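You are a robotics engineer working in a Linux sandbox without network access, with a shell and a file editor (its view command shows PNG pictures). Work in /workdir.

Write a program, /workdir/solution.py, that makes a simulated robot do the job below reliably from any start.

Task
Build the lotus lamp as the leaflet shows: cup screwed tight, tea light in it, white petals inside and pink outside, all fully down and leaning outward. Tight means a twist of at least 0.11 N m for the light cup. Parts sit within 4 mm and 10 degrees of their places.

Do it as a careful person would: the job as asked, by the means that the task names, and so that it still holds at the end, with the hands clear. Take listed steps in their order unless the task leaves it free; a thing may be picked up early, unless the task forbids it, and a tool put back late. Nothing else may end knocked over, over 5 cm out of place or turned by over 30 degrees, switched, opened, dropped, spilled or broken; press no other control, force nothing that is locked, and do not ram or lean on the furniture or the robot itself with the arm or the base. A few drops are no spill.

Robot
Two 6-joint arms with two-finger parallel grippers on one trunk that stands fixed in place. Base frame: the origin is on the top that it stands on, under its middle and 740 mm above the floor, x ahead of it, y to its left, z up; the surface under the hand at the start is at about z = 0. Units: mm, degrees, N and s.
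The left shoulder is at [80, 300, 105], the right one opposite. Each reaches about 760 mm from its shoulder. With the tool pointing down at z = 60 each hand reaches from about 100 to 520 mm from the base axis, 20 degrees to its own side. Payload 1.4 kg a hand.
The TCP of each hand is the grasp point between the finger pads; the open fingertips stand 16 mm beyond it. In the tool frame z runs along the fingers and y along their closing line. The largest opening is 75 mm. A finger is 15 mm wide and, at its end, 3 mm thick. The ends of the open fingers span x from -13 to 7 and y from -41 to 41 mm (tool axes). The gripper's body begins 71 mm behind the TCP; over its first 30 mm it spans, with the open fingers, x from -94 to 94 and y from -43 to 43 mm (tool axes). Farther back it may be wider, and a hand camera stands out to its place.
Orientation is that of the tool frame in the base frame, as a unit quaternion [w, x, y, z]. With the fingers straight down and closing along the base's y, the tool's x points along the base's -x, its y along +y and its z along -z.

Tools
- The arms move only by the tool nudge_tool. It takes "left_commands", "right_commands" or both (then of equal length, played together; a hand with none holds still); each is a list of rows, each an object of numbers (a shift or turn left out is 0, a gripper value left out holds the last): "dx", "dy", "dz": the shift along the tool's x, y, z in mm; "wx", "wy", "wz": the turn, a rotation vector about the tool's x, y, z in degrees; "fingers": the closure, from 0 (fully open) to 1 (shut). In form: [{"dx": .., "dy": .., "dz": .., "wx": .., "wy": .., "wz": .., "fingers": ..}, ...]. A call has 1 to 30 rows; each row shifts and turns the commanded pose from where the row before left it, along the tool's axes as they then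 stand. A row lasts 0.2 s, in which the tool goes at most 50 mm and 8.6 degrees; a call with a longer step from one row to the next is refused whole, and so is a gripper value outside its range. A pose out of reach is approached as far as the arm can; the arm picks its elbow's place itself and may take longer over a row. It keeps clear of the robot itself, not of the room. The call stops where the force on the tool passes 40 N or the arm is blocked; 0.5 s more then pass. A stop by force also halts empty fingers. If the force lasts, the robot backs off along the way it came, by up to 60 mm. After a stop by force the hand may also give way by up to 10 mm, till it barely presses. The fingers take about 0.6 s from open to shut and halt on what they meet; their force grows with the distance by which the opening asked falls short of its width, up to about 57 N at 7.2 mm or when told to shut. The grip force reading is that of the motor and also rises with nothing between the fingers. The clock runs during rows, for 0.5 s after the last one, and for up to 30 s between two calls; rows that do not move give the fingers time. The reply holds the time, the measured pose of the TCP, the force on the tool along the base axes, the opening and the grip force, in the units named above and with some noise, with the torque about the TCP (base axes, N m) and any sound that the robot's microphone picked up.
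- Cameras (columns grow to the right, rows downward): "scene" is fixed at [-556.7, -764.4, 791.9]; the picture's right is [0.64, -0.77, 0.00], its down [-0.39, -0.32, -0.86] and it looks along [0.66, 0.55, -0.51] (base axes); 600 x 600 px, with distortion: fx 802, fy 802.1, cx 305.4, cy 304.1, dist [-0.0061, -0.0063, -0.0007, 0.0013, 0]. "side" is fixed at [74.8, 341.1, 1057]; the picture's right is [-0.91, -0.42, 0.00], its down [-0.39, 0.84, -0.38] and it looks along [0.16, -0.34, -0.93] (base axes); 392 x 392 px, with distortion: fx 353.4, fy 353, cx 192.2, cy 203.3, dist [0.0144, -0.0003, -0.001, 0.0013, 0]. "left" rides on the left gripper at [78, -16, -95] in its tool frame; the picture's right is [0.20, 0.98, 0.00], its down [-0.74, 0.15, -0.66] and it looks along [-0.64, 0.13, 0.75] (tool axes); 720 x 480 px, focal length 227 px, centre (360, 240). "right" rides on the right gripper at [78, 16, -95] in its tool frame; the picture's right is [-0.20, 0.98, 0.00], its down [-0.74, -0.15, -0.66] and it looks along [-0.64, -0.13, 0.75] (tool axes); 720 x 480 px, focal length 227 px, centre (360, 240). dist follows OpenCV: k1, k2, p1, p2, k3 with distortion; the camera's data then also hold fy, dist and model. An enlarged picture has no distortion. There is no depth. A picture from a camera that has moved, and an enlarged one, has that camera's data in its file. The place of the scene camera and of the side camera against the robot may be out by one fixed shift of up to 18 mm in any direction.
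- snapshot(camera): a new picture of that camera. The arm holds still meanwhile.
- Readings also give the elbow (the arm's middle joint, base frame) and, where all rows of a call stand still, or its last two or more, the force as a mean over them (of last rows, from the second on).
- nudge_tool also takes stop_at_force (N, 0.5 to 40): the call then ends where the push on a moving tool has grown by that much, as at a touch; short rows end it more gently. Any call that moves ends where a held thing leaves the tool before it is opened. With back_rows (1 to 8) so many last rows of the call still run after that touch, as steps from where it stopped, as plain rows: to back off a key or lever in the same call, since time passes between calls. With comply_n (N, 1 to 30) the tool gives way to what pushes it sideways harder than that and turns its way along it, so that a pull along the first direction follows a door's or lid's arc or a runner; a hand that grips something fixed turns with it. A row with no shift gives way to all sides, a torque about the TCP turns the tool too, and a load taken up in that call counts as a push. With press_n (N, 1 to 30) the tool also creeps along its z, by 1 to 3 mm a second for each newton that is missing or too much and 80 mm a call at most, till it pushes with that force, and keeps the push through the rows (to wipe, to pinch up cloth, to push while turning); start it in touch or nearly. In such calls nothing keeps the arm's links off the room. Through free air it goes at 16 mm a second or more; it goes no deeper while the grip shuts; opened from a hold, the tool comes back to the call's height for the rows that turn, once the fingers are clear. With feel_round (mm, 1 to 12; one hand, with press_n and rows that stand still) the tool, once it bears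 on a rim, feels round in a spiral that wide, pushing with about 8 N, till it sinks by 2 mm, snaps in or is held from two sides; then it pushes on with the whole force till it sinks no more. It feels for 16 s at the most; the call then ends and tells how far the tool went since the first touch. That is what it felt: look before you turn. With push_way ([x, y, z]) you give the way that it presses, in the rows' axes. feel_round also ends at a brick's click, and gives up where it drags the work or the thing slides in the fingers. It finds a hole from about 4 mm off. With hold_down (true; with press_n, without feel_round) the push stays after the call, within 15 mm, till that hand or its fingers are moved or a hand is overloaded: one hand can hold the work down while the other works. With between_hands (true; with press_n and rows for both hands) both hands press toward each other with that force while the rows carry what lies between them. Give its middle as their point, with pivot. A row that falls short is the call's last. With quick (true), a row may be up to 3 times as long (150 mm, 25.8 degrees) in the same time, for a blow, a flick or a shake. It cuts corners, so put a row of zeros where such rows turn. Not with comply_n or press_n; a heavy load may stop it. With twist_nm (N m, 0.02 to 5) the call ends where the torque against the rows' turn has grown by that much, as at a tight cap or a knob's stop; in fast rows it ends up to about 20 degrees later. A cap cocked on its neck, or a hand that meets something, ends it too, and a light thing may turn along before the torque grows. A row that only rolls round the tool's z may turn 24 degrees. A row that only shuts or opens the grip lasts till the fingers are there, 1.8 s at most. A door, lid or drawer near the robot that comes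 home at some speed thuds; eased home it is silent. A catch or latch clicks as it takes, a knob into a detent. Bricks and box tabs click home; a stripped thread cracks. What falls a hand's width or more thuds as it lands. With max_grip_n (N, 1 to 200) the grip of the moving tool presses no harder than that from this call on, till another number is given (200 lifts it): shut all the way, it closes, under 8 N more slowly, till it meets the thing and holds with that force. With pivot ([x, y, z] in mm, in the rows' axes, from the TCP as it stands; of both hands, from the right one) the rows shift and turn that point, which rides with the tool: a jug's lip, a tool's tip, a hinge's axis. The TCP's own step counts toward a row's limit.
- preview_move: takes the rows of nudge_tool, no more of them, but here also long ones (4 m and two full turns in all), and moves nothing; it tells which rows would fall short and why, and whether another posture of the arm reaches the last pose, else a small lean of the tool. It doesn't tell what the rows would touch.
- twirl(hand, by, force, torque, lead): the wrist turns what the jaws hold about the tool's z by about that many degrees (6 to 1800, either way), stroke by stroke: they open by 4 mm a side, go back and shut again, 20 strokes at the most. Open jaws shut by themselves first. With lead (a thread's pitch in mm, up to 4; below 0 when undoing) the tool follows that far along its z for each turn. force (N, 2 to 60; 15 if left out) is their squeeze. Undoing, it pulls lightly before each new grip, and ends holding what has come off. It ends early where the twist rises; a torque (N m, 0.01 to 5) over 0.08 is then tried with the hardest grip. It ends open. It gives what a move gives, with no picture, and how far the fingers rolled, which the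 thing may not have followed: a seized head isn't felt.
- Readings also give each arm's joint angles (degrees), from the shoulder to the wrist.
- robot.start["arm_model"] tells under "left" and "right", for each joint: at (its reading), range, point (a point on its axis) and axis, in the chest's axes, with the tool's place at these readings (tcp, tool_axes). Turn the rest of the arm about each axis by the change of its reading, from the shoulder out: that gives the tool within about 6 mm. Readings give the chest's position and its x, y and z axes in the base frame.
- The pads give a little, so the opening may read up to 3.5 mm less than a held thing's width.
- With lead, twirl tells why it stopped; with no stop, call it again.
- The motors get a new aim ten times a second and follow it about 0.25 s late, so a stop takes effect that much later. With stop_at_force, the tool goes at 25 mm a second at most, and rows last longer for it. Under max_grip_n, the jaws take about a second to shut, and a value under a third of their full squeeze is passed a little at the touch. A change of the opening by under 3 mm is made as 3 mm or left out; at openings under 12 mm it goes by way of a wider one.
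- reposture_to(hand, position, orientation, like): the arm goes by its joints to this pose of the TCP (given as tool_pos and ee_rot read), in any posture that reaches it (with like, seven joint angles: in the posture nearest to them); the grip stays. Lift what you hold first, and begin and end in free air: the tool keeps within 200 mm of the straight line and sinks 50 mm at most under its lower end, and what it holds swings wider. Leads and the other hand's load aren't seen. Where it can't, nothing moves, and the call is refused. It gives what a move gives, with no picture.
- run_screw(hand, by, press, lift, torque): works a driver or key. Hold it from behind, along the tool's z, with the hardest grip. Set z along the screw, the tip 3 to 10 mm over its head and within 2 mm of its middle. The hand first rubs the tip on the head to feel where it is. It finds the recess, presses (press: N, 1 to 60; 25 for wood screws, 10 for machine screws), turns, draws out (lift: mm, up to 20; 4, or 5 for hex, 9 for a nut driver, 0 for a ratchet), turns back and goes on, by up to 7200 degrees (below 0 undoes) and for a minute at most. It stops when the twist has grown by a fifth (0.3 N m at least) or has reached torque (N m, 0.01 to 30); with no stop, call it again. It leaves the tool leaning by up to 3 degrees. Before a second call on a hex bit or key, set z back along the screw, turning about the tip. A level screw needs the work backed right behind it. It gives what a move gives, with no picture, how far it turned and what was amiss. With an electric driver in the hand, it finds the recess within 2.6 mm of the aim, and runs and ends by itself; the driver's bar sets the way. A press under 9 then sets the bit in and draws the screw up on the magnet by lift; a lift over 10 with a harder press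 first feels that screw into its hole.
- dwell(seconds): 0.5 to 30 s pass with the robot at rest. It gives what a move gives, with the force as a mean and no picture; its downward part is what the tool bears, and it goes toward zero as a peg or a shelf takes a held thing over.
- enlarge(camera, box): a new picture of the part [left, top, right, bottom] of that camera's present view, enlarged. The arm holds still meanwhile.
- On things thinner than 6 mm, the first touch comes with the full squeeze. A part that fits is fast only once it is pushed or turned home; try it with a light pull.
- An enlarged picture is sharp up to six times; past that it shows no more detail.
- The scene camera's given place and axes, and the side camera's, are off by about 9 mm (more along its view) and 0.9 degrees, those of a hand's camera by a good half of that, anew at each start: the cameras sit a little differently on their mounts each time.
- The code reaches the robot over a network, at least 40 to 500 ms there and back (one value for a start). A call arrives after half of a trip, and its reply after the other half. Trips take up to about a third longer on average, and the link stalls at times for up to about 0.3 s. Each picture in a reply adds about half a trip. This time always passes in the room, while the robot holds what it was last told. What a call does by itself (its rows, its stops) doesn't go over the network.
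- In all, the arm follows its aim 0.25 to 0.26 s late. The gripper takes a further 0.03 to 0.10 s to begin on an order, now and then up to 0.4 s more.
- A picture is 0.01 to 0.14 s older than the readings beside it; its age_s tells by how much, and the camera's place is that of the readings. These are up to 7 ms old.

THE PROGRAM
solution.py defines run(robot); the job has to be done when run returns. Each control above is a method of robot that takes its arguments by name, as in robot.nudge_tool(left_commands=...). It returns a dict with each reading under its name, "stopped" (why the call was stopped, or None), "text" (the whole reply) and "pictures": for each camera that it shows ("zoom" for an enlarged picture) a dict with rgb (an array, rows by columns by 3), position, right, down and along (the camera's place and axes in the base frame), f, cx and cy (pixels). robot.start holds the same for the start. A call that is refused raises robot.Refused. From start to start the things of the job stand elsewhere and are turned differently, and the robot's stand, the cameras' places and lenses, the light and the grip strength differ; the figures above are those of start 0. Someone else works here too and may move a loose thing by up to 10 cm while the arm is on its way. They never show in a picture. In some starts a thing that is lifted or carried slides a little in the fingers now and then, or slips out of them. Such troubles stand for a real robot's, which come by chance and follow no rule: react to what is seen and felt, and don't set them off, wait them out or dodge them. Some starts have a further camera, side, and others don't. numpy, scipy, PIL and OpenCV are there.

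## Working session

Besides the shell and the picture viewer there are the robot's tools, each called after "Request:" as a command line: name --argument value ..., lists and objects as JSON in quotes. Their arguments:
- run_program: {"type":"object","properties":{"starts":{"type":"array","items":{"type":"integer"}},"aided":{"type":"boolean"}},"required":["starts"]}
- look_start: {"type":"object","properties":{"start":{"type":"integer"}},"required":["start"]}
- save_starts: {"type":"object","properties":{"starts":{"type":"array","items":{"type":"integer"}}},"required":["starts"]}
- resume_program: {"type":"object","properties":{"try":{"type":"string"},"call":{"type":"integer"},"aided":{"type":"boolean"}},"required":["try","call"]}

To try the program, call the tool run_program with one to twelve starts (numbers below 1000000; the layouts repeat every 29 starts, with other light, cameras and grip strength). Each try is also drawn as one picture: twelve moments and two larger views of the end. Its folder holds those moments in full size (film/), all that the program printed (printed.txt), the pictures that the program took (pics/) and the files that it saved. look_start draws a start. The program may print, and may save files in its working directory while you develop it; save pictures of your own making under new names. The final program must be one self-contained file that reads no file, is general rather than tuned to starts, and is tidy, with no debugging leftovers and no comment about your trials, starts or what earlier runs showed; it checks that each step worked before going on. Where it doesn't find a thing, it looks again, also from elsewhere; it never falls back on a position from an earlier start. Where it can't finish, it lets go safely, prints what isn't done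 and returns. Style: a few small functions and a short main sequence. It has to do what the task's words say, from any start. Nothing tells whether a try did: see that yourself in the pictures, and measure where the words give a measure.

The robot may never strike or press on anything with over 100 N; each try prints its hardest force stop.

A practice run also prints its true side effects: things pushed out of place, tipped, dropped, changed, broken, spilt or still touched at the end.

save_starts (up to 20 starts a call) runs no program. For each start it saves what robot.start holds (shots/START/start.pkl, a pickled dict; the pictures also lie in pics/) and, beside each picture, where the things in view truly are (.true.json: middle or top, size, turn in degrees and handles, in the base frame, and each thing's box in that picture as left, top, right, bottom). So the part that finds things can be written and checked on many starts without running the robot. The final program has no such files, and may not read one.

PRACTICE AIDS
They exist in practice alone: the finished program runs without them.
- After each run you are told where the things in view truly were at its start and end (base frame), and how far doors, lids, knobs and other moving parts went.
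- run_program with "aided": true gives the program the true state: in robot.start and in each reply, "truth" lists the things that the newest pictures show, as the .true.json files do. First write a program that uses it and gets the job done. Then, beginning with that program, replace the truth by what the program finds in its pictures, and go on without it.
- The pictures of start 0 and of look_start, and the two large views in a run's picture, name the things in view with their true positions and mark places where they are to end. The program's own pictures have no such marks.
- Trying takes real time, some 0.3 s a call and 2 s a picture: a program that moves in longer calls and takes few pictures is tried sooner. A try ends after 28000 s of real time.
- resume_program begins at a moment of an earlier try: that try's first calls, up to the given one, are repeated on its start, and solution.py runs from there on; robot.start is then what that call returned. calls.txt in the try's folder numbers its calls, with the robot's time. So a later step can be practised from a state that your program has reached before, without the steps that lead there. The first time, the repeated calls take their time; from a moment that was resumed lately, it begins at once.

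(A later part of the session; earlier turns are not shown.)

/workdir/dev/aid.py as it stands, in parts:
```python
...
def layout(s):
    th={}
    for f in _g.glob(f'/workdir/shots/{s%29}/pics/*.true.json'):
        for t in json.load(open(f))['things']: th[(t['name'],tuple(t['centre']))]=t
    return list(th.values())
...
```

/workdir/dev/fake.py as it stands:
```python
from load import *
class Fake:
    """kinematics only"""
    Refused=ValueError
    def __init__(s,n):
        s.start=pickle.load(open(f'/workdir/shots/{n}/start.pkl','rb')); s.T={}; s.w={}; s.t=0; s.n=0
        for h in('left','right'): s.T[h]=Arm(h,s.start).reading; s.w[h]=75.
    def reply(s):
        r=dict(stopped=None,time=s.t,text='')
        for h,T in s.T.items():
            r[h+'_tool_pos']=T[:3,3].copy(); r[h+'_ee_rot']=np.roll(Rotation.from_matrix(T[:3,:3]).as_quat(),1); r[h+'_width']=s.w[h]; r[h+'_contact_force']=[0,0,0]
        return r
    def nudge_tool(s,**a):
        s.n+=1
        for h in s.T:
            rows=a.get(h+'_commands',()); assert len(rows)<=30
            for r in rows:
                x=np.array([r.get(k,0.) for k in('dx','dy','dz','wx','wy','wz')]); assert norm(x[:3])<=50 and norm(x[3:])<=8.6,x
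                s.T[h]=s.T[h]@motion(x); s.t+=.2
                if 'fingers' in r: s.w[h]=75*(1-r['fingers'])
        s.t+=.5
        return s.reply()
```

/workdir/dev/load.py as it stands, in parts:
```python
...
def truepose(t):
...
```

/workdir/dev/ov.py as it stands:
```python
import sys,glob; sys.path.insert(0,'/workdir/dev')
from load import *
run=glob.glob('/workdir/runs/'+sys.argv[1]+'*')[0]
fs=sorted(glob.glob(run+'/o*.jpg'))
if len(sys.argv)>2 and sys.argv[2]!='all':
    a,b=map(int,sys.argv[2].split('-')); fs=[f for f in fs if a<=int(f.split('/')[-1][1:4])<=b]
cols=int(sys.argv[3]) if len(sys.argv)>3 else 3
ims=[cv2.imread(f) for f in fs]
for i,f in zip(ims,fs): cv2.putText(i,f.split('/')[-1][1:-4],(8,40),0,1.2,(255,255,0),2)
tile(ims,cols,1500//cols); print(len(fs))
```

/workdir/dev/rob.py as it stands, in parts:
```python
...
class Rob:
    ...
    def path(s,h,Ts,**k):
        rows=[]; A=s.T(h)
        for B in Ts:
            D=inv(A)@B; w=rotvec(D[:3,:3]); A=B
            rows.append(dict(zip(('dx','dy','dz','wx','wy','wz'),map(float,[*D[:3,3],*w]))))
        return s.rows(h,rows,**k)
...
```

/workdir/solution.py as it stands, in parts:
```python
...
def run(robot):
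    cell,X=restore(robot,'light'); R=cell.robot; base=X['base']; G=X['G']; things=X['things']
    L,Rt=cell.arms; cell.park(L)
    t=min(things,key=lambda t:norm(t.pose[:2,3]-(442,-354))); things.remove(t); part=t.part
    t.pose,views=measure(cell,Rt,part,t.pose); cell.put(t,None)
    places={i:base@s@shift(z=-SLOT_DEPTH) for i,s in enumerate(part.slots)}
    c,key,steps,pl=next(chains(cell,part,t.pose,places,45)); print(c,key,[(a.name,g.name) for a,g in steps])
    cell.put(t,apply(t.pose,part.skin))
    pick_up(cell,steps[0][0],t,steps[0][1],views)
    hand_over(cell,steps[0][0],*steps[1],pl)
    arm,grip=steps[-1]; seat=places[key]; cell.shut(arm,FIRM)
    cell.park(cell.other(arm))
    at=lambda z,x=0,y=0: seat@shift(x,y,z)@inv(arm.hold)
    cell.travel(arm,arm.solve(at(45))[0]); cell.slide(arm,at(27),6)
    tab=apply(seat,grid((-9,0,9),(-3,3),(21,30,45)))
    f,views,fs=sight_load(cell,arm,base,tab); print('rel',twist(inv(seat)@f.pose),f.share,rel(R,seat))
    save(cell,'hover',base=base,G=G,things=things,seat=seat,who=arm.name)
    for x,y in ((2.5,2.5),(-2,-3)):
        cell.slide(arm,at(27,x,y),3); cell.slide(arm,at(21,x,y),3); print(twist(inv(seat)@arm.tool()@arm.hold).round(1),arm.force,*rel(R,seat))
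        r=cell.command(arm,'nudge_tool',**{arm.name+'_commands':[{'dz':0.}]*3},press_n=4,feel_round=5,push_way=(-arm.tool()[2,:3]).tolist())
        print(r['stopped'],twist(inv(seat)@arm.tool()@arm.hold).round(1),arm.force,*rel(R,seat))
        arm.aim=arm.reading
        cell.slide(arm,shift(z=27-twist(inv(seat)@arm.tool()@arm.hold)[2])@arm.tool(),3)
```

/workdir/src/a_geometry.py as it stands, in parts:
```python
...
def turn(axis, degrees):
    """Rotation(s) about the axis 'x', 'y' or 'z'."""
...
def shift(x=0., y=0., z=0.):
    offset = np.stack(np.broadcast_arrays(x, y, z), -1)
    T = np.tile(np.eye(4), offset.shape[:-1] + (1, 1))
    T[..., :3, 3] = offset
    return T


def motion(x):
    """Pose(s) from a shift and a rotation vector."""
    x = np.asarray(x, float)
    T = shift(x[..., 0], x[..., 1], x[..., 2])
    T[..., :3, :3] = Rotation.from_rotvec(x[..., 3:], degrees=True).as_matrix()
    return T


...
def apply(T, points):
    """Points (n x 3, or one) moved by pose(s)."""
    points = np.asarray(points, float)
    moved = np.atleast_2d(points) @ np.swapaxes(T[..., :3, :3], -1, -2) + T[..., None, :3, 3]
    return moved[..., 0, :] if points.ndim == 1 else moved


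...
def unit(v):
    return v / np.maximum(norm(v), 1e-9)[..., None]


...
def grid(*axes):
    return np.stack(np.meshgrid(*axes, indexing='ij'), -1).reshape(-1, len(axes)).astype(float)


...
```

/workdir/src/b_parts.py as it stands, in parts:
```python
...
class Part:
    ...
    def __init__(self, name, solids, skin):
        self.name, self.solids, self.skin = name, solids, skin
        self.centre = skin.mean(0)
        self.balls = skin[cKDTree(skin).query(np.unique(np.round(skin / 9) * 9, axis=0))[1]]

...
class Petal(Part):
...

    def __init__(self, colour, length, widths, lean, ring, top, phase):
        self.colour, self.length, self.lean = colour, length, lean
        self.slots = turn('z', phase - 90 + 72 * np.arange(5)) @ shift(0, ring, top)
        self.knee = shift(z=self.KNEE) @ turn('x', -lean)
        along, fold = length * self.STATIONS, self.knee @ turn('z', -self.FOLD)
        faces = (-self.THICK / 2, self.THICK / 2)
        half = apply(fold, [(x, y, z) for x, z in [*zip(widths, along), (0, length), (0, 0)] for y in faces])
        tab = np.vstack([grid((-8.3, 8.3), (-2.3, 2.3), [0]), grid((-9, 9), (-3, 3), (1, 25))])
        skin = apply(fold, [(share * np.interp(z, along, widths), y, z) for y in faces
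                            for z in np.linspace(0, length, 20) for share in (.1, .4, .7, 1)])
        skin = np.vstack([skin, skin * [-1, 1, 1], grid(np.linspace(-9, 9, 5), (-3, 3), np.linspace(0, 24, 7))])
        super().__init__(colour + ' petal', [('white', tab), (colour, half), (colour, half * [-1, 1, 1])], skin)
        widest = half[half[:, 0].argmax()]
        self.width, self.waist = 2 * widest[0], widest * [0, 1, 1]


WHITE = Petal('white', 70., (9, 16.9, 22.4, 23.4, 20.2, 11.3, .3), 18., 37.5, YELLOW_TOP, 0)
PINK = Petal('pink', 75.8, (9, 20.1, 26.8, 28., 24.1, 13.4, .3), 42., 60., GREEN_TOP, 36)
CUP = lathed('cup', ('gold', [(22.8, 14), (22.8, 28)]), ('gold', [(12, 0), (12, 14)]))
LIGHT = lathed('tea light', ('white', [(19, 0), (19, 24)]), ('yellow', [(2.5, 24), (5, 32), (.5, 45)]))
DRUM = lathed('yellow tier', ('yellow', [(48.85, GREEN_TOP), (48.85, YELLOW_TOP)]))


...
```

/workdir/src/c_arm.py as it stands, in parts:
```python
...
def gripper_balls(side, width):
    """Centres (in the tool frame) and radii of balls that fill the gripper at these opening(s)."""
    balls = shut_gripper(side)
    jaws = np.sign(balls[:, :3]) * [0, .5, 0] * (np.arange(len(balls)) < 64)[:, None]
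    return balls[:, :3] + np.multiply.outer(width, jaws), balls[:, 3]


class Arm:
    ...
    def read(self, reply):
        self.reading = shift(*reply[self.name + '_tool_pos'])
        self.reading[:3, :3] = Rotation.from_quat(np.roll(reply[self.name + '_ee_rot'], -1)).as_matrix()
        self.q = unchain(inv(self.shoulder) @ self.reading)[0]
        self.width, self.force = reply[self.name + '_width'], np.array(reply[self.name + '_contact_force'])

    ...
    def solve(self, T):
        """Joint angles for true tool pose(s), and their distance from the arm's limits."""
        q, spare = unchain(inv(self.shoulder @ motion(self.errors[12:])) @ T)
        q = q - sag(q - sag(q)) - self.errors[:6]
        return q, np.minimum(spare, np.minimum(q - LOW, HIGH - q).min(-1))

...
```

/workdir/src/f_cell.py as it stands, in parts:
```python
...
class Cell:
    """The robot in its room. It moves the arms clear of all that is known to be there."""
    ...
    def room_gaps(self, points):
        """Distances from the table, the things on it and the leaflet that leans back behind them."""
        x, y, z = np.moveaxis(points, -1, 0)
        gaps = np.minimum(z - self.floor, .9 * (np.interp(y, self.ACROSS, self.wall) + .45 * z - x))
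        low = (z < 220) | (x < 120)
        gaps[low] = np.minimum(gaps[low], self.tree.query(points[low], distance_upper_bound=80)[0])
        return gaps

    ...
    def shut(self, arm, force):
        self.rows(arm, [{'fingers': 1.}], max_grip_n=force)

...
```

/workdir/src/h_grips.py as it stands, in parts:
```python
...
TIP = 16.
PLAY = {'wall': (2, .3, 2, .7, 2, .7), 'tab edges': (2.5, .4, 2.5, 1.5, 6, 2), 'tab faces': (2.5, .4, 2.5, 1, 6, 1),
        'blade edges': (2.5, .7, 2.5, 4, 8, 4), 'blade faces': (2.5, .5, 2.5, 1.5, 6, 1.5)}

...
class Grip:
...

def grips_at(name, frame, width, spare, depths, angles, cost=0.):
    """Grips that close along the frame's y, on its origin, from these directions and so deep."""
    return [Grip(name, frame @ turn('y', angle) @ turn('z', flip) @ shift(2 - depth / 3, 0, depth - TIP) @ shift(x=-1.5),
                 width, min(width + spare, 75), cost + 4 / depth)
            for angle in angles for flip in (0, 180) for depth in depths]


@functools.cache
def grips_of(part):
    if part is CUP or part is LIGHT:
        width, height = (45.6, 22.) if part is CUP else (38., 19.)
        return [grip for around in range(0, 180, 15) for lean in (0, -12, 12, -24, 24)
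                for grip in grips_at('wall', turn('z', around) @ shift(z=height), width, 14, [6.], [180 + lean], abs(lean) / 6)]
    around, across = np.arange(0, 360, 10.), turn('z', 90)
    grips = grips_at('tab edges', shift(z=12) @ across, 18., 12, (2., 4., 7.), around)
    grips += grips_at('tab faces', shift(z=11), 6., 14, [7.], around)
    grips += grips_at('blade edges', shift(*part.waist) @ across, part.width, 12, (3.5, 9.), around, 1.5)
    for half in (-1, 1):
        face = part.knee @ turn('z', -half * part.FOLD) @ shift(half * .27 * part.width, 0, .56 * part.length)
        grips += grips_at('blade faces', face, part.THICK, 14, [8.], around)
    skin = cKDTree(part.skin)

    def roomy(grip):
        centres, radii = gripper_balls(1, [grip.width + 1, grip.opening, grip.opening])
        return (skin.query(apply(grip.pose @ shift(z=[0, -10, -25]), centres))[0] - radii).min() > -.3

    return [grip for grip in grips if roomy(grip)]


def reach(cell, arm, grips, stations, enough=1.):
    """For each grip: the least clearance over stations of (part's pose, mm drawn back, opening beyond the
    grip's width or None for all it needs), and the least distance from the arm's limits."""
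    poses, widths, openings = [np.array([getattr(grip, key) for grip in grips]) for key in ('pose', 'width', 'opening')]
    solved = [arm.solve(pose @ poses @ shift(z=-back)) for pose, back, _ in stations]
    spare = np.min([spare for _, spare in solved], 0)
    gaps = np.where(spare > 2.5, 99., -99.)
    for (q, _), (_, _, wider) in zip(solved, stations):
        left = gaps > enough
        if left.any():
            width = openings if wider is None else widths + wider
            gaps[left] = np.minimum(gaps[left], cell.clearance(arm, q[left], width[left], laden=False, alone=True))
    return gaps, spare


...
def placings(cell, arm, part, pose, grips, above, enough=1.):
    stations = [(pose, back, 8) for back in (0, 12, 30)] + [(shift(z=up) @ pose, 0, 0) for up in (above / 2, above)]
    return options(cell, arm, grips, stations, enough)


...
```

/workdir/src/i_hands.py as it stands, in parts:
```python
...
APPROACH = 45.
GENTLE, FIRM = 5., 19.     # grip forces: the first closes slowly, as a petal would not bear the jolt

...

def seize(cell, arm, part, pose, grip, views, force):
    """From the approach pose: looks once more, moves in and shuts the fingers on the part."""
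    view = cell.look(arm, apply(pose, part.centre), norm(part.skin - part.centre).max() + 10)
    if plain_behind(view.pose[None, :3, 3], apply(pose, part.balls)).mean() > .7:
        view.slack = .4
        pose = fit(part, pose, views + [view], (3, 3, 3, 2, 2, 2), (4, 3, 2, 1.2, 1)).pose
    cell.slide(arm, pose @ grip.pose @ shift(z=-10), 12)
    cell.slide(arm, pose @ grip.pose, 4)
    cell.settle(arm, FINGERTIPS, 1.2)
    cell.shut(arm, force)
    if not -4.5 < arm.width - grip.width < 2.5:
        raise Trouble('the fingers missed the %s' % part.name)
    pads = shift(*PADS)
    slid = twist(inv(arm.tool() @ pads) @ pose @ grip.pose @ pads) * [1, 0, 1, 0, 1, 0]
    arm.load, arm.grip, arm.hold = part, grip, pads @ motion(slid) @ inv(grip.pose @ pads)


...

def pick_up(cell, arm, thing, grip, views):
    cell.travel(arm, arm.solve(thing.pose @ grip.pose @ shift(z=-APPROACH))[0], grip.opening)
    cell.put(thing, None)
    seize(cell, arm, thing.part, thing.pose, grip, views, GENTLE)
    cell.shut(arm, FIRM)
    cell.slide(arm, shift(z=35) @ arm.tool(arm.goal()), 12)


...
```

```bash
cd /workdir; python3 - <<'E'
p='src/h_grips.py'; s=open(p).read()
a=s.index("def grips_at("); b=s.index("def reach(")
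s=s[:a]+'''def grips_at(name, frame, width, spare, depths, angles, cost=0.):
    """Grips that close along the frame's y, on its origin, from these directions and so deep."""
    return [Grip(name, frame @ turn('y', angle) @ turn('z', flip) @ shift(.4 * depth - 2, 0, depth - TIP),
                 width, min(width + spare, 75), cost + 4 / depth)
            for angle in angles for flip in (0, 180) for depth in depths]


def pinches(petal, angles):
    """Grips on the blade's faces that reach across its fold. On a flat half the fingers would meet less
    than 6 mm, and that first touch comes with the full squeeze."""
    normals = unit(grid(np.linspace(-.3, .3, 31), [1], np.linspace(-.3, .3, 31)))
    for grip in grips_at('blade faces', petal.knee @ shift(z=.62 * petal.length), 0, 0, [10.], angles):
        points = apply(inv(grip.pose), petal.surface(50, 20))
        x, z = points[:, 0], points[:, 2]
        heights = points[(z < TIP - 1) & (x < 6) & (x > .9 * (z - TIP) - 3)] @ normals.T
        best = np.ptp(heights, axis=0).argmin()
        low, high = heights[:, best].min(), heights[:, best].max()
        tilt = motion(np.r_[0, 0, 0, np.degrees(np.cross([0, 1, 0], normals[best]))])
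        if high - low > 8:
            yield Grip(grip.name, grip.pose @ tilt @ shift(y=(low + high) / 2), high - low, high - low + 14, .5)


@functools.cache
def grips_of(part):
    if part is CUP or part is LIGHT:
        width, height = (45.6, 22.) if part is CUP else (38., 19.)
        return [grip for around in range(0, 180, 15) for lean in (0, -12, 12, -24, 24)
                for grip in grips_at('wall', turn('z', around) @ shift(z=height), width, 14, [6.], [180 + lean], abs(lean) / 6)]
    around, across = np.arange(0, 360, 10.), turn('z', 90)
    grips = grips_at('tab edges', shift(z=12) @ across, 18., 12, (2., 4., 7.), around)
    grips += grips_at('blade edges', shift(*part.waist) @ across, part.width, 12, (3.5, 9.), around, 1.5)
    skin = cKDTree(part.skin)

    def roomy(grip):
        centres, radii = gripper_balls(1, [grip.width + 1, grip.opening, grip.opening])
        return (skin.query(apply(grip.pose @ shift(z=[0, -10, -25]), centres))[0] - radii).min() > -.3

    return [grip for grip in grips + list(pinches(part, around)) if roomy(grip)]


'''+s[b:]
s=s.replace("""'tab edges': (2.5, .4, 2.5, 1.5, 6, 2), 'tab faces': (2.5, .4, 2.5, 1, 6, 1),""","""'tab edges': (2.5, .4, 2.5, 1.5, 6, 2),""").replace("'blade faces': (2.5, .5, 2.5, 1.5, 6, 1.5)","'blade faces': (2.5, .7, 2.5, 3, 6, 3)")
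open(p,'w').write(s)
p='src/b_parts.py'; s=open(p).read()
a=s.index("    def __init__(self, colour, length, widths"); b=s.index("WHITE = Petal")
s=s[:a]+'''    def __init__(self, colour, length, widths, lean, ring, top, phase):
        self.colour, self.length, self.widths = colour, length, widths
        self.slots = turn('z', phase - 90 + 72 * np.arange(5)) @ shift(0, ring, top)
        self.knee = shift(z=self.KNEE) @ turn('x', -lean)
        half = self.half(self.STATIONS, (0, 1))
        tab = np.vstack([grid((-8.3, 8.3), (-2.3, 2.3), [0]), grid((-9, 9), (-3, 3), (1, 25))])
        skin = np.vstack([self.surface(20, 4), grid(np.linspace(-9, 9, 5), (-3, 3), np.linspace(0, 24, 7))])
        super().__init__(colour + ' petal', [('white', tab), (colour, half), (colour, half * [-1, 1, 1])], skin)
        widest = half[half[:, 0].argmax()]
        self.width, self.waist = 2 * widest[0], widest * [0, 1, 1]

    def half(self, along, across):
        """Points on both faces of one half of the blade, at these shares of its length and width."""
        x, y, z = grid(across, (-self.THICK / 2, self.THICK / 2), along).T
        return apply(self.knee @ turn('z', -self.FOLD), np.c_[x * np.interp(z, self.STATIONS, self.widths), y, z * self.length])

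    def surface(self, along, across):
        half = self.half(np.linspace(0, 1, along), np.linspace(0, 1, across))
        return np.vstack([half, half * [-1, 1, 1]])


'''+s[b:]
open(p,'w').write(s)
E
cat > dev/t10.py <<'E'
import sys; sys.path.insert(0,'dev')
from load import *
for part in (WHITE,PINK):
    t=time.time(); G=grips_of(part); print(part.name,len(G),time.time()-t,len(part.balls))
    for g in G:
        if g.name=='blade faces':
            K=inv(part.knee)@g.pose
            if K[1,1]>0: print(round(g.width,1),K[:3,2].round(2),K[:3,1].round(2),K[:3,3].round(1))
E
python3 dev/t10.py
```

```text
white petal 364 0.3563544750213623 79
9.6 [0.34 0.04 0.94] [-0.11  0.99 -0.  ] [ 0.  -2.  37.1]
9.7 [0.5  0.04 0.87] [-0.11  0.99  0.02] [-1.  -2.1 37.2]
9.8 [0.64 0.06 0.77] [-0.1   1.    0.01] [-2.1 -2.4 37.5]
9.9 [0.76 0.08 0.64] [-0.1   1.   -0.01] [-3.1 -2.5 38. ]
9.9 [0.86 0.08 0.5 ] [-0.09  1.   -0.01] [-4.  -2.6 38.7]
9.7 [0.93 0.1  0.34] [-0.1   0.99 -0.02] [-4.7 -2.6 39.5]
9.5 [0.98 0.12 0.17] [-0.11  0.99 -0.04] [-5.3 -2.5 40.5]
9.1 [0.99 0.12 0.  ] [-0.12  0.99 -0.  ] [-5.7 -2.6 41.4]
9.0 [ 0.98  0.12 -0.17] [-0.12  0.99  0.  ] [-6.  -2.5 42.5]
9.0 [ 0.93  0.12 -0.34] [-0.13  0.99  0.  ] [-6.  -2.5 43.6]
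8.9 [ 0.86  0.1  -0.5 ] [-0.12  0.99 -0.  ] [-5.9 -2.4 44.7]
8.7 [ 0.76  0.1  -0.64] [-0.13  0.99  0.  ] [-5.6 -2.3 45.7]
8.7 [ 0.64  0.06 -0.77] [-0.1   1.   -0.01] [-5.2 -2.1 46.7]
9.1 [ 0.5   0.02 -0.87] [-0.04  1.   -0.  ] [-4.6 -2.  47.6]
9.1 [ 0.34 -0.   -0.94] [ 0.  1. -0.] [-3.9 -1.9 48.4]
9.2 [ 0.17 -0.   -0.98] [0.04 1.   0.01] [-3.1 -1.6 49. ]
8.6 [ 0.  0. -1.] [0.1 1.  0. ] [-2.1 -1.4 49.4]
9.0 [-0.17  0.02 -0.98] [0.1  0.99 0.  ] [-1.1 -1.6 49.7]
9.3 [-0.34  0.02 -0.94] [ 0.1   0.99 -0.02] [-0.  -1.7 49.7]
9.5 [-0.5   0.04 -0.87] [ 0.09  1.   -0.01] [ 1.1 -2.1 49.6]
9.9 [-0.64  0.06 -0.77] [0.08 1.   0.01] [ 2.1 -2.4 49.3]
9.9 [-0.76  0.06 -0.64] [ 0.08  1.   -0.01] [ 3.1 -2.4 48.8]
9.8 [-0.86  0.08 -0.5 ] [ 0.1   1.   -0.01] [ 4.  -2.5 48.2]
9.7 [-0.93  0.1  -0.34] [ 0.11  0.99 -0.  ] [ 4.7 -2.6 47.3]
9.4 [-0.98  0.12 -0.17] [0.12 0.99 0.  ] [ 5.2 -2.6 46.4]
9.1 [-0.99  0.12 -0.  ] [ 0.12  0.99 -0.  ] [ 5.7 -2.6 45.4]
9.2 [-0.98  0.12  0.17] [ 0.12  0.99 -0.  ] [ 5.9 -2.6 44.3]
9.3 [-0.93  0.12  0.34] [ 0.13  0.99 -0.  ] [ 6.  -2.6 43.2]
8.9 [-0.86  0.12  0.5 ] [0.14 0.99 0.01] [ 5.8 -2.5 42.1]
pink petal 358 0.23739075660705566 100
9.8 [0.34 0.04 0.94] [-0.13  0.99  0.  ] [ 0.1 -2.1 40.7]
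10.0 [0.5  0.06 0.87] [-0.13  0.99  0.01] [-1.  -2.3 40.8]
10.0 [0.64 0.08 0.77] [-0.13  0.99  0.  ] [-2.  -2.5 41.1]
10.1 [0.76 0.1  0.64] [-0.13  0.99 -0.  ] [-3.  -2.7 41.6]
10.1 [0.86 0.1  0.5 ] [-0.12  0.99  0.  ] [-3.9 -2.8 42.3]
9.7 [0.93 0.12 0.34] [-0.13  0.99 -0.  ] [-4.6 -2.7 43.1]
9.3 [0.98 0.14 0.17] [-0.14  0.99 -0.  ] [-5.2 -2.7 44. ]
9.3 [0.99 0.14 0.  ] [-0.14  0.99  0.  ] [-5.6 -2.7 45. ]
9.2 [ 0.98  0.14 -0.17] [-0.14  0.99  0.  ] [-5.9 -2.7 46.1]
9.3 [ 0.93  0.12 -0.34] [-0.13  0.99 -0.02] [-6.  -2.6 47.2]
8.8 [ 0.86  0.14 -0.5 ] [-0.16  0.99  0.  ] [-5.8 -2.6 48.3]
8.7 [ 0.76  0.1  -0.64] [-0.14  0.99 -0.01] [-5.6 -2.3 49.3]
8.8 [ 0.64  0.08 -0.77] [-0.13  0.99 -0.  ] [-5.1 -2.3 50.3]
9.5 [ 0.5   0.02 -0.87] [-0.04  1.   -0.  ] [-4.6 -2.2 51.2]
9.5 [ 0.34  0.   -0.94] [0. 1. 0.] [-3.9 -2.1 52. ]
9.4 [ 0.17  0.   -0.98] [0.06 1.   0.01] [-3.1 -1.6 52.5]
8.8 [ 0.  0. -1.] [0.12 0.99 0.  ] [-2.2 -1.4 53. ]
9.2 [-0.17  0.02 -0.98] [ 0.12  0.99 -0.  ] [-1.1 -1.8 53.3]
9.7 [-0.34  0.04 -0.94] [0.11 0.99 0.  ] [-0.1 -2.1 53.3]
9.6 [-0.5   0.06 -0.87] [0.12 0.99 0.  ] [ 1.  -2.2 53.2]
10.1 [-0.64  0.06 -0.77] [ 0.11  0.99 -0.02] [ 2.1 -2.4 52.9]
10.0 [-0.76  0.08 -0.64] [ 0.11  0.99 -0.01] [ 3.  -2.5 52.4]
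10.0 [-0.86  0.1  -0.5 ] [ 0.12  0.99 -0.  ] [ 3.9 -2.7 51.7]
9.8 [-0.93  0.12 -0.34] [0.13 0.99 0.  ] [ 4.6 -2.8 50.9]
9.7 [-0.98  0.14 -0.17] [0.14 0.99 0.  ] [ 5.2 -2.9 50. ]
9.3 [-0.99  0.14 -0.  ] [0.14 0.99 0.  ] [ 5.6 -2.8 49. ]
9.3 [-0.98  0.14  0.17] [ 0.14  0.99 -0.  ] [ 5.9 -2.7 47.9]
9.2 [-0.93  0.14  0.34] [0.15 0.99 0.01] [ 5.9 -2.7 46.8]
9.1 [-0.86  0.14  0.5 ] [ 0.16  0.99 -0.  ] [ 5.8 -2.8 45.7]
```

```bash
cd /workdir; python3 - <<'E'
s=open('solution.py').read()
s=s[:s.index("    for x,y in")]
open('solution.py','w').write(s)
E
```

```text
(no output)
```

Request:
resume_program --try "019_start0" --call 180 --aided true

```text
start 0: the program ran to its end; ended at 382 s after 38 calls; force stops 0; side effects: lo inner2 broken; lo inner2 is still touched; picture: runs/035_start0/film.png
truly, at the start (base frame, mm): lotus base middle [387.0, 7.0, 32.0], turned 94.0 degrees; lotus petal middle [273.0, 288.0, 24.0], turned -112.0 degrees; lotus petal middle [301.0, 412.0, 4.0], turned 36.0 degrees; lotus petal middle [165.0, -50.0, 4.0], turned -142.0 degrees; lotus petal middle [499.0, 151.0, 4.0], turned 177.0 degrees; lotus petal middle [349.0, 134.0, 23.0], turned -2.0 degrees; lotus petal middle [531.0, -272.0, 4.0], turned -66.0 degrees; lotus petal middle [104.0, -152.0, 11.0], turned 57.0 degrees; lotus petal middle [401.0, -358.0, 11.0], turned -80.0 degrees; lotus petal middle [206.0, -285.0, 4.0], turned 92.0 degrees; lotus petal middle [206.0, -148.0, 11.0], turned -162.0 degrees; battery tea light middle [248.0, 9.0, 23.0], turned -107.0 degrees; light cup middle [195.0, 187.0, 14.0], turned -120.0 degrees; petal rack middle [347.0, 225.0, 14.0], turned -90.0 degrees; petal rack middle [347.0, -225.0, 14.0], turned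 -90.0 degrees; tail feather middle [407.0, -457.0, 10.0], turned -2.0 degrees
truly, at the end (base frame, mm): lotus base middle [387.0, 8.0, 32.0], turned 93.0 degrees; lotus petal middle [273.0, 288.0, 24.0], turned -112.0 degrees; lotus petal middle [301.0, 412.0, 4.0], turned 36.0 degrees; lotus petal middle [165.0, -50.0, 4.0], turned -142.0 degrees; lotus petal middle [499.0, 151.0, 4.0], turned 177.0 degrees; lotus petal middle [348.0, 134.0, 23.0], turned -2.0 degrees; lotus petal middle [531.0, -272.0, 4.0], turned -66.0 degrees; lotus petal middle [104.0, -152.0, 11.0], turned 57.0 degrees; lotus petal middle [352.0, -22.0, 106.0], turned 128.0 degrees; lotus petal middle [206.0, -285.0, 4.0], turned 92.0 degrees; lotus petal middle [206.0, -148.0, 11.0], turned -162.0 degrees; battery tea light middle [386.0, 8.0, 92.0], turned -103.0 degrees; light cup middle [387.0, 8.0, 67.0], turned 149.0 degrees; petal rack middle [347.0, -225.0, 14.0], turned -90.0 degrees; petal rack middle [347.0, 225.0, 14.0], turned -90.0 degrees; leaflet middle [646.0, 0.0, 133.0], turned -90.0 degrees
5.373264302119533 3 [('right', 'tab edges'), ('left', 'blade faces')]
rel [ 0.55 -1.31 28.05 -1.43 -1.81 -2.16] 0.4525862068965517 ('centre off', [-1.3, -1.1, 26.3], 'yaw', -1, 'tilt', 2)
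checkpoint hover call 218
```

```bash
cd /workdir; grep -v '^    lag' runs/035_start0/log.txt | tail -24 | cut -c1-200; python3 dev/ov.py 035 190-230 3
```

```text
#194 t=335.8 nudge_tool right n=1 {'max_grip_n': 19.0} [432.5, -355.2, 26.1] F [-0.1, 0.0, 1.9] M [-0.02, 0.14, -0.02] w 16.9 14.5 
#195 t=336.9 nudge_tool right n=3  [432.0, -356.1, 59.0] F [1.0, 0.3, -2.8] M [-0.02, -0.02, -0.01] w 16.9 15.1 
#196 t=341.2 nudge_tool right n=18  [332.7, -114.9, 202.8] F [-2.5, 0.8, -1.3] M [-0.01, -0.1, 0.0] w 16.9 14.3 
#197 t=345.1 nudge_tool left n=16  [350.2, -88.5, 301.0] F [-1.0, 0.1, -0.8] M [0.07, -0.01, -0.04] w 49.7 0.0 
#199 t=349.5 nudge_tool left n=18  [409.8, -46.0, 228.2] F [4.5, -1.2, -0.1] M [0.0, 0.01, -0.02] w 49.7 0.1 
    fit white petal [198, 200] moved [-2.06  1.09  0.32 -0.89 -0.21  0.45] share 0.75 n 65 shifts [0.8 0.5]
#201 t=351.9 nudge_tool left n=1  [409.7, -46.3, 228.8] F [-0.3, -0.5, -0.3] M [-0.02, 0.03, -0.03] w 22.7 0.1 
#202 t=358.0 nudge_tool left n=27  [283.4, -95.2, 267.0] F [-0.5, -0.5, 1.8] M [0.03, -0.07, 0.05] w 22.7 0.1 
#204 t=359.3 nudge_tool left n=3  [316.3, -97.1, 253.1] F [-0.5, -3.9, 1.9] M [0.07, -0.02, 0.05] w 22.7 0.0 
#205 t=360.5 nudge_tool left n=3  [325.1, -97.9, 250.1] F [-1.1, -2.0, -0.3] M [-0.02, 0.03, 0.02] w 22.7 0.0 
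#206 t=362.3 nudge_tool left n=1 {'max_grip_n': 5.0} [325.5, -97.4, 251.1] F [-0.4, -5.2, 4.1] M [0.01, 0.14, 0.16] w 7.6 48.4 
#207 t=363.3 nudge_tool right n=1  [332.8, -115.1, 201.7] F [3.1, -1.5, 0.8] M [-0.02, 0.06, -0.01] w 30.2 0.0 
#208 t=364.5 nudge_tool right n=3  [328.1, -151.5, 225.9] F [-3.4, 1.4, -2.8] M [-0.06, -0.01, 0.01] w 30.2 0.1 
#209 t=365.3 nudge_tool left n=1 {'max_grip_n': 19.0} [325.8, -97.4, 250.2] F [0.3, -2.9, 1.6] M [0.03, -0.06, 0.06] w 7.6 35.6 
#210 t=368.7 nudge_tool right n=14  [244.6, -483.9, 229.1] F [0.3, -1.0, -1.4] M [0.02, -0.04, -0.01] w 30.2 0.1 
#211 t=370.9 nudge_tool left n=8  [353.5, -18.7, 145.7] F [3.1, -3.0, 1.2] M [0.03, 0.06, 0.02] w 7.2 34.7 
#212 t=372.3 nudge_tool left n=3  [353.6, -17.7, 128.7] F [-0.5, -0.4, 3.3] M [0.06, 0.09, 0.05] w 7.2 35.3 
#214 t=375.8 nudge_tool right n=12  [362.5, -74.5, 77.6] F [-2.5, -1.3, 1.0] M [-0.08, -0.05, -0.01] w 30.2 0.1 
#216 t=381.1 nudge_tool right n=22  [275.6, -67.6, 84.0] F [-0.3, -1.2, 0.8] M [-0.02, 0.1, 0.0] w 30.2 0.0 
    fit base [213] moved [-0.19 -1.07  0.53  0.02 -0.02  0.29] share 0.68 n 179 shifts [0.]
    fit base [215] moved [-0.41 -1.98  0.44 -0.02 -0.04 -0.1 ] share 0.81 n 213 shifts [0.]
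    fit base [217] moved [-1.22 -0.92 -0.27 -0.04 -0.12 -0.01] share 0.76 n 212 shifts [0.]
    fit white petal [213, 215, 217] moved [-1.8   0.07 -0.52 -1.52 -2.05 -2.81] share 0.45 n 105 shifts [0.1 0.1 0.1]
CHECKPOINT hover 218
5
```

View /workdir/dev/v.png

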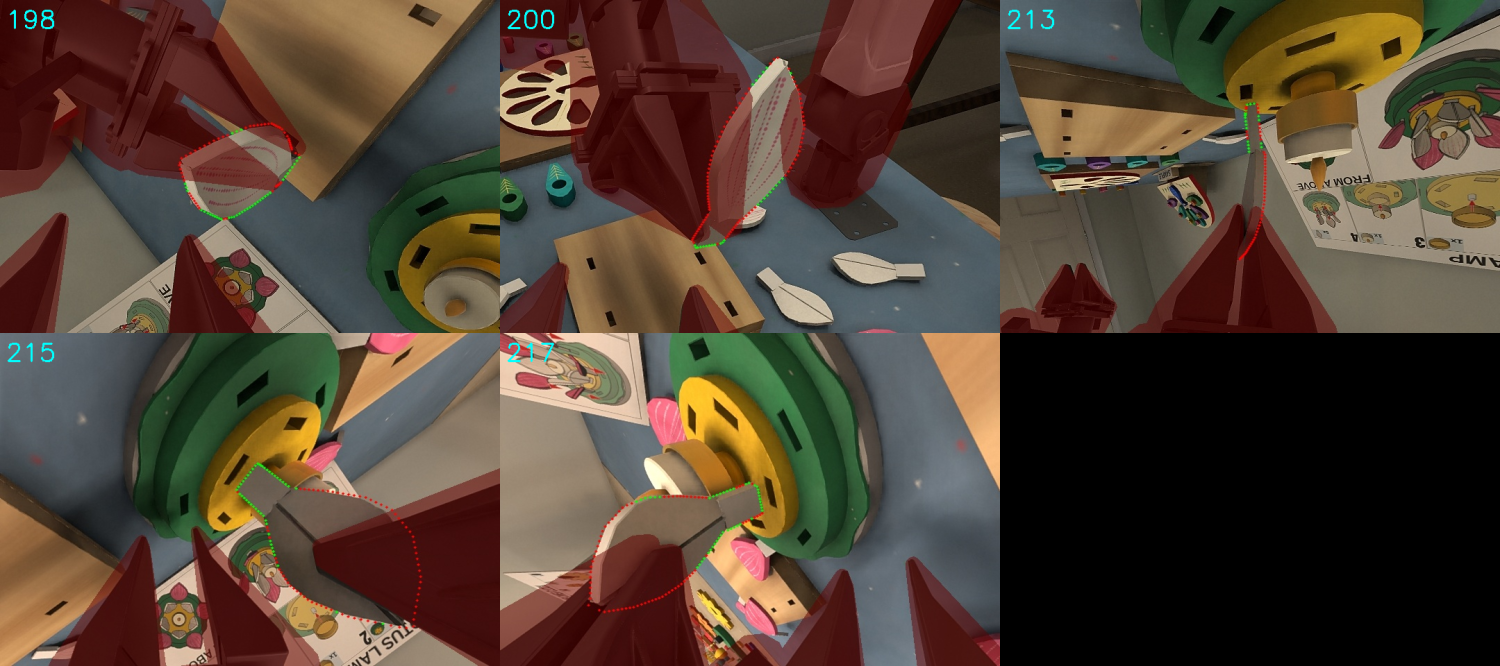

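```bash
cd /workdir; cat > solution.py <<'E'
def run(robot):
    T=[robot.start['time']]
    def go(w,g=None):
        r=robot.nudge_tool(left_commands=[{'fingers':1-w/75}],**({} if g is None else {'max_grip_n':g}))
        dt=r['time']-T[0]; T[0]=r['time']
        return f"{w}/{g}->{r['left_width']},{r['left_finger_force']:.0f}N,{dt:.1f}s"
    for seq in ([(8,200)],[(7,200)],[(12.5,200),(9.3,200),(6.2,200)],[(7,5)],[(0,2)],[(0,5)],[(0,12)],[(0,20)]):
        for k in range(3):
            out=[go(*a) for a in seq]; r=robot.dwell(seconds=.6); T[0]=r['time']; print(*out,'|',r['left_width'],r['left_finger_force']); go(22+k,200)
E
```

```text
(no output)
```

Request:
resume_program --try "035_start0" --call 205

```text
start 0: the program ran to its end; ended at 459 s after 78 calls; force stops 0; side effects: lo inner2 broken; lo inner2 is still touched; picture: runs/036_start0/film.png
truly, at the start (base frame, mm): lotus base middle [387.0, 7.0, 32.0], turned 94.0 degrees; lotus petal middle [273.0, 288.0, 24.0], turned -112.0 degrees; lotus petal middle [301.0, 412.0, 4.0], turned 36.0 degrees; lotus petal middle [165.0, -50.0, 4.0], turned -142.0 degrees; lotus petal middle [499.0, 151.0, 4.0], turned 177.0 degrees; lotus petal middle [349.0, 134.0, 23.0], turned -2.0 degrees; lotus petal middle [531.0, -272.0, 4.0], turned -66.0 degrees; lotus petal middle [104.0, -152.0, 11.0], turned 57.0 degrees; lotus petal middle [401.0, -358.0, 11.0], turned -80.0 degrees; lotus petal middle [206.0, -285.0, 4.0], turned 92.0 degrees; lotus petal middle [206.0, -148.0, 11.0], turned -162.0 degrees; battery tea light middle [248.0, 9.0, 23.0], turned -107.0 degrees; light cup middle [195.0, 187.0, 14.0], turned -120.0 degrees; petal rack middle [347.0, 225.0, 14.0],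 turned -90.0 degrees; petal rack middle [347.0, -225.0, 14.0], turned -90.0 degrees; tail feather middle [407.0, -457.0, 10.0], turned -2.0 degrees
truly, at the end (base frame, mm): lotus base middle [387.0, 8.0, 32.0], turned 93.0 degrees; lotus petal middle [273.0, 288.0, 24.0], turned -112.0 degrees; lotus petal middle [301.0, 412.0, 4.0], turned 36.0 degrees; lotus petal middle [165.0, -50.0, 4.0], turned -142.0 degrees; lotus petal middle [499.0, 151.0, 4.0], turned 177.0 degrees; lotus petal middle [348.0, 134.0, 23.0], turned -2.0 degrees; lotus petal middle [531.0, -272.0, 4.0], turned -66.0 degrees; lotus petal middle [104.0, -152.0, 11.0], turned 57.0 degrees; lotus petal middle [330.0, -105.0, 227.0], turned -179.0 degrees; lotus petal middle [206.0, -285.0, 4.0], turned 92.0 degrees; lotus petal middle [206.0, -148.0, 11.0], turned -162.0 degrees; battery tea light middle [386.0, 8.0, 92.0], turned -103.0 degrees; light cup middle [387.0, 8.0, 67.0], turned 149.0 degrees; petal rack middle [347.0, -225.0, 14.0], turned -90.0 degrees; leaflet middle [646.0, 0.0, 133.0], turned -90.0 degrees; tail feather middle [335.0, -457.0, 10.0], turned 1.0 degrees
8/200->9.0,11N,1.1s | 9.0 9.9
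8/200->9.4,8N,1.0s | 9.4 7.2
8/200->8.3,29N,1.2s | 8.3 28.8
7/200->9.0,13N,1.1s | 9.0 13.3
7/200->8.3,31N,1.2s | 8.3 30.7
7/200->9.0,15N,1.0s | 9.0 14.9
12.5/200->13.0,0N,1.0s 9.3/200->9.7,0N,1.4s 6.2/200->8.6,18N,1.3s | 8.6 18.1
12.5/200->12.6,0N,1.0s 9.3/200->9.4,2N,1.4s 6.2/200->8.3,31N,0.8s | 8.3 30.4
12.5/200->12.2,0N,1.0s 9.3/200->9.4,5N,1.3s 6.2/200->7.9,32N,0.9s | 7.9 32.2
7/5->7.6,46N,1.8s | 7.2 44.0
7/5->7.2,34N,1.8s | 7.2 34.5
7/5->7.6,18N,1.6s | 6.8 38.9
0/2->6.8,42N,2.3s | 6.8 41.1
0/2->7.9,2N,1.6s | 7.9 2.5
0/2->6.8,46N,2.4s | 6.8 45.7
0/5->6.5,43N,2.3s | 6.5 42.6
0/5->7.9,4N,1.6s | 7.9 3.4
0/5->6.8,54N,1.6s | 6.5 52.5
0/12->6.8,28N,2.0s | 6.8 28.7
0/12->6.5,39N,1.9s | 6.5 40.1
0/12->7.2,12N,1.6s | 7.2 12.0
0/20->6.8,31N,1.8s | 6.8 30.9
0/20->6.8,23N,1.6s | 6.8 22.5
0/20->6.5,36N,1.8s | 6.5 36.1
```

```bash
cd /workdir; cat > solution.py <<'E'
def run(robot):
    def go(w,g=None,h='right'):
        r=robot.nudge_tool(**{h+'_commands':[{'fingers':1-w/75}]},**({} if g is None else {'max_grip_n':g}))
        return f"{r[h+'_width']},{r[h+'_finger_force']:.0f}"
    print(go(8,200,'left'))
    for first,then in ((5,19),(7,19),(19,19)):
      out=[]
      for k in range(14):
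        go(26+k%7); out.append(go(0,first)+'>'+go(0,then))
      print(first,*out)
E
```

```text
(no output)
```

Request:
resume_program --try "035_start0" --call 205

```text
start 0: the program ran to its end; ended at 524 s after 127 calls; force stops 0; side effects: lo inner2 is still touched; picture: runs/037_start0/film.png
truly, at the start (base frame, mm): lotus base middle [387.0, 7.0, 32.0], turned 94.0 degrees; lotus petal middle [273.0, 288.0, 24.0], turned -112.0 degrees; lotus petal middle [301.0, 412.0, 4.0], turned 36.0 degrees; lotus petal middle [165.0, -50.0, 4.0], turned -142.0 degrees; lotus petal middle [499.0, 151.0, 4.0], turned 177.0 degrees; lotus petal middle [349.0, 134.0, 23.0], turned -2.0 degrees; lotus petal middle [531.0, -272.0, 4.0], turned -66.0 degrees; lotus petal middle [104.0, -152.0, 11.0], turned 57.0 degrees; lotus petal middle [401.0, -358.0, 11.0], turned -80.0 degrees; lotus petal middle [206.0, -285.0, 4.0], turned 92.0 degrees; lotus petal middle [206.0, -148.0, 11.0], turned -162.0 degrees; battery tea light middle [248.0, 9.0, 23.0], turned -107.0 degrees; light cup middle [195.0, 187.0, 14.0], turned -120.0 degrees; petal rack middle [347.0, 225.0, 14.0], turned -90.0 degrees; petal rack middle [347.0, -225.0, 14.0], turned -90.0 degrees; tail feather middle [407.0, -457.0, 10.0], turned -2.0 degrees
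truly, at the end (base frame, mm): lotus base middle [387.0, 8.0, 32.0], turned 93.0 degrees; lotus petal middle [273.0, 288.0, 24.0], turned -112.0 degrees; lotus petal middle [301.0, 412.0, 4.0], turned 36.0 degrees; lotus petal middle [165.0, -50.0, 4.0], turned -142.0 degrees; lotus petal middle [499.0, 151.0, 4.0], turned 177.0 degrees; lotus petal middle [348.0, 134.0, 23.0], turned -2.0 degrees; lotus petal middle [531.0, -272.0, 4.0], turned -66.0 degrees; lotus petal middle [104.0, -152.0, 11.0], turned 57.0 degrees; lotus petal middle [331.0, -106.0, 229.0], turned -176.0 degrees; lotus petal middle [206.0, -285.0, 4.0], turned 92.0 degrees; lotus petal middle [206.0, -148.0, 11.0], turned -162.0 degrees; battery tea light middle [386.0, 8.0, 92.0], turned -103.0 degrees; light cup middle [387.0, 8.0, 67.0], turned 149.0 degrees; petal rack middle [347.0, -225.0, 14.0], turned -90.0 degrees; leaflet middle [646.0, 0.0, 133.0], turned -90.0 degrees; petal rack middle [347.0, 225.0, 14.0], turned -90.0 degrees
9.0,11
5 17.3,8>16.9,17 17.6,5>16.9,16 17.3,8>16.9,17 17.3,8>16.9,16 17.6,5>16.9,15 17.3,7>16.9,14 17.3,8>16.9,17 17.3,9>16.9,17 17.3,7>16.9,15 17.3,8>16.9,15 17.3,9>16.9,16 17.6,8>16.9,14 17.3,7>16.9,14 17.3,8>16.9,17
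7 17.3,8>16.9,16 17.6,5>16.9,16 17.3,7>16.9,15 17.6,9>16.9,16 18.0,5>16.9,16 17.3,7>16.9,15 17.3,8>16.9,17 17.3,8>16.9,16 17.6,5>16.9,15 17.6,7>16.9,16 17.6,9>16.9,17 18.0,5>16.9,16 17.6,7>16.9,17 17.6,8>16.9,17
19 17.3,15>17.3,15 16.9,17>16.9,16 16.9,15>16.9,16 16.9,17>16.9,17 16.9,17>16.9,16 16.9,15>16.9,16 17.3,15>17.3,15 17.3,15>17.3,17 16.9,16>16.9,16 17.3,16>17.3,15 17.3,15>16.9,17 16.9,15>16.9,15 17.3,16>17.3,16 16.9,17>16.9,17
```

```bash
cd /workdir; python3 - <<'E'
p='src/h_grips.py'; s=open(p).read()
a=s.index("def pinches("); b=s.index("@functools.cache\ndef grips_of")
s=s[:a]+s[b:]
s=s.replace("for grip in grips + list(pinches(part, around)) if","for grip in grips if")
s=s.replace("""def grips_of(part):
""",'''def grips_of(part):
    """A petal is held by its edges only: on something as thin as its faces the squeeze jumps and cracks it."""
''')
s=s.replace(""",
        'blade edges': (2.5, .7, 2.5, 4, 8, 4), 'blade faces': (2.5, .7, 2.5, 3, 6, 3)}""",""", 'blade edges': (2.5, .7, 2.5, 4, 8, 4)}""")
open(p,'w').write(s)
p='src/i_hands.py'; s=open(p).read()
s=s.replace("GENTLE, FIRM = 5., 19.     # grip forces: the first closes slowly, as a petal would not bear the jolt","GRIP_FORCE = 20.")
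s=s.replace("    cell.shut(arm, FIRM)\n","").replace(", views, GENTLE)",", views)").replace("views, force):","views):").replace("cell.shut(arm, force)","cell.shut(arm, GRIP_FORCE)")
open(p,'w').write(s)
E
cat > dev/t11.py <<'E'
import sys; sys.path.insert(0,'dev')
from aid import *
from fake import Fake
cell=Cell(Fake(0)); cell.floor=0; cell.wall[:]=580
for a in cell.arms: a.q=a.rest
for s in range(0,29,2):
    base=[truepose(t)[1] for t in layout(s) if t['name']=='lotus base'][0]
    cell.put('base',apply(base,BASE.skin)); cell.put('cup',apply(base@shift(z=53),CUP.skin)); cell.put('light',apply(base@shift(z=69),LIGHT.skin))
    out=[]
    for part in (WHITE,PINK):
        S=base@part.slots@shift(z=-SLOT_DEPTH)
        for i in range(5): cell.put((part.name,i),apply(S[i],part.skin))
        for i in range(5):
            cell.put((part.name,i),None)
            G=[g for g in grips_of(part) if g.name=='blade edges']
            out.append('/'.join(str(len(placings(cell,a,part,S[i],G,40))) for a in cell.arms))
            cell.put((part.name,i),apply(S[i],part.skin))
        out.append('|')
    for part in (WHITE,PINK):
        for i in range(5): cell.put((part.name,i),None)
    print(s,base[:2,3],*out)
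E
python3 dev/t11.py
```

```text
0 [387.   7.] 27/2 15/0 0/15 3/17 3/2 | 12/0 24/12 0/12 0/0 0/0 |
2 [429. 104.] 2/12 3/0 3/0 15/0 15/10 | 2/8 2/0 3/0 12/0 24/12 |
4 [424. -90.] 0/22 0/3 0/3 13/0 15/15 | 0/0 0/2 20/2 12/26 0/12 |
6 [377.  -5.] 3/2 0/3 15/0 30/15 3/16 | 0/0 26/0 12/26 0/12 0/0 |
8 [378. 285.] 21/8 5/0 5/0 26/0 14/0 | 6/2 4/0 6/0 22/0 26/6 |
10 [340.  26.] 4/2 2/3 15/1 29/15 4/15 | 3/0 26/1 12/20 4/12 2/0 |
12 [403.  43.] 30/1 15/13 0/14 3/0 3/1 | 12/0 28/12 2/12 0/0 1/0 |
14 [396.  13.] 1/15 3/0 1/1 15/1 15/24 | 0/28 0/0 0/0 12/0 18/12 |
16 [365. -23.] 1/15 3/2 0/3 15/3 18/15 | 0/24 0/2 28/2 12/5 0/12 |
18 [397.  -1.] 1/15 1/0 0/1 15/1 14/15 | 0/16 0/0 26/0 12/0 0/12 |
20 [411.  10.] 0/14 1/0 1/1 14/1 15/15 | 0/26 0/0 0/0 12/0 11/12 |
22 [403.  -9.] 1/15 1/1 0/2 15/0 20/15 | 0/0 0/0 27/0 12/10 0/12 |
24 [384. -96.] 0/15 0/5 0/5 14/5 12/15 | 0/20 0/2 21/2 12/21 0/12 |
26 [404. -82.] 0/15 0/3 0/3 14/3 19/15 | 0/9 0/2 22/2 12/26 0/12 |
28 [391.  19.] 3/1 0/1 15/0 30/15 3/16 | 1/0 26/0 12/27 0/12 0/0 |
```

```bash
cd /workdir; cat > dev/t12.py <<'E'
import sys; sys.path.insert(0,'dev')
from aid import *
from fake import Fake
cell=Cell(Fake(0)); cell.floor=0; cell.wall[:]=580
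for a in cell.arms: a.q=a.rest
for s,i in ((0,3),(0,4),(14,1),(20,1),(22,0),(4,0)):
    base=[truepose(t)[1] for t in layout(s) if t['name']=='lotus base'][0]
    cell.put('base',apply(base,BASE.skin)); cell.put('cup',apply(base@shift(z=53),CUP.skin)); cell.put('light',apply(base@shift(z=69),LIGHT.skin))
    for part in (WHITE,PINK):
        S=base@part.slots@shift(z=-SLOT_DEPTH)
        for k in range(5): cell.put((part.name,k),apply(S[k],part.skin))
    cell.put((part.name,i),None); seat=S[i]; print(s,seat[:2,3])
    angles=np.arange(150,216,5.)
    G=[g for g in grips_at('b',shift(*part.waist)@turn('z',90),part.width,12,(4,),angles) if (seat@g.pose)[0,0]<0]
    print('   tilt ',np.degrees(np.arcsin([(g.pose)[1,2] for g in G])).round(0))
    for a in cell.arms:
        P=seat@np.array([g.pose for g in G])
        q,sp=a.solve(P); q2,sp2=a.solve(shift(z=27)@P)
        print('   spare',np.minimum(sp,sp2).round(0)); 
        c,r=gripper_balls(a.side,part.width+6)
        print('   gap  ',(cell.room_gaps(apply(P,c))-r).min(1).round(0))
E
python3 dev/t12.py
```

```text
0 [437.88 -24.8 ]
   tilt  [ 30.  25.  20.  15.  10.   5.   0.  -5. -10. -15. -20. -25. -30. -35.]
   spare [ 19.   8.  -3. -13. -23. -33. -42. -51. -59. -67. -75. -82. -88. -94.]
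   gap   [-2.  4.  8. 13. 17. 20. 24. 28. 31. 34. 35. 35. 30. 25.]
   spare [ 10.   5.  -0. -10. -13. -15. -16. -18. -20. -23. -26. -30. -33. -36.]
   gap   [-2.  4.  8. 13. 17. 20. 24. 28. 31. 34. 35. 35. 30. 25.]
0 [432.96  45.57]
   tilt  [ 30.  25.  20.  15.  10.   5.   0.  -5. -10. -15. -20. -25. -30. -35.]
   spare [  8.   6.   3.  -1.  -5. -10. -17. -19. -20. -22. -23. -25. -27. -29.]
   gap   [-2.  4.  8. 13. 17. 20. 24. 28. 31. 34. 35. 35. 35. 34.]
   spare [  15.    4.   -7.  -18.  -28.  -37.  -47.  -56.  -64.  -72.  -80.  -87.  -94. -100.]
   gap   [-2.  4.  8. 13. 17. 20. 24. 28. 31. 34. 35. 35. 35. 34.]
14 [455.55   5.69]
   tilt  [ 30.  25.  20.  15.  10.   5.   0.  -5. -10. -15. -20. -25. -30. -35.]
   spare [ 17.   8.  -2. -11. -20. -28. -36. -44. -52. -59. -66. -72. -78. -83.]
   gap   [-2.  4.  8. 13. 17. 20. 24. 28. 31. 34. 27. 21. 15.  9.]
   spare [  9.   1.  -6. -14. -21. -28. -35. -42. -48. -54. -60. -66. -71. -76.]
   gap   [-2.  4.  8. 13. 17. 20. 24. 28. 31. 34. 27. 21. 15.  9.]
20 [470.67   3.73]
   tilt  [ 30.  25.  20.  15.  10.   5.   0.  -5. -10. -15. -20. -25. -30. -35.]
   spare [ 11.   2.  -8. -17. -26. -34. -42. -50. -58. -65. -72. -78. -84. -90.]
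   gap   [-2.  4.  8. 13. 17. 20. 24. 28. 29. 21. 14.  8.  2. -4.]
   spare [  5.  -3. -11. -19. -26. -34. -41. -48. -54. -61. -67. -73. -78. -83.]
   gap   [-2.  4.  8. 13. 17. 20. 24. 28. 29. 21. 14.  8.  2. -4.]
22 [427.4  -63.81]
   tilt  [ 30.  25.  20.  15.  10.   5.   0.  -5. -10. -15. -20. -25. -30. -35.]
   spare [  9.  -1. -12. -21. -31. -40. -49. -57. -66. -73. -80. -87. -93. -99.]
   gap   [-2.  4.  8. 13. 17. 20. 24. 28. 31. 34. 35. 35. 35. 35.]
   spare [-10.  -7.  -5.  -3.  -1.   0.   1.   2.   3.   3.   4.   4.   3.   3.]
   gap   [-2.  4.  8. 13. 17. 20. 24. 28. 31. 34. 35. 35. 35. 35.]
4 [ 446.48 -145.63]
   tilt  [ 30.  25.  20.  15.  10.   5.   0.  -5. -10. -15. -20. -25. -30. -35.]
   spare [ -23.  -34.  -44.  -54.  -64.  -74.  -83.  -92. -100. -108. -116. -123. -129. -135.]
   gap   [-2.  4.  8. 13. 17. 20. 24. 28. 31. 34. 35. 35. 35. 35.]
   spare [ 2.  3.  4.  4.  4.  4.  3.  3.  2.  1. -0. -2. -4. -6.]
   gap   [-2.  4.  8. 13. 17. 20. 24. 28. 31. 34. 35. 35. 35. 35.]
```

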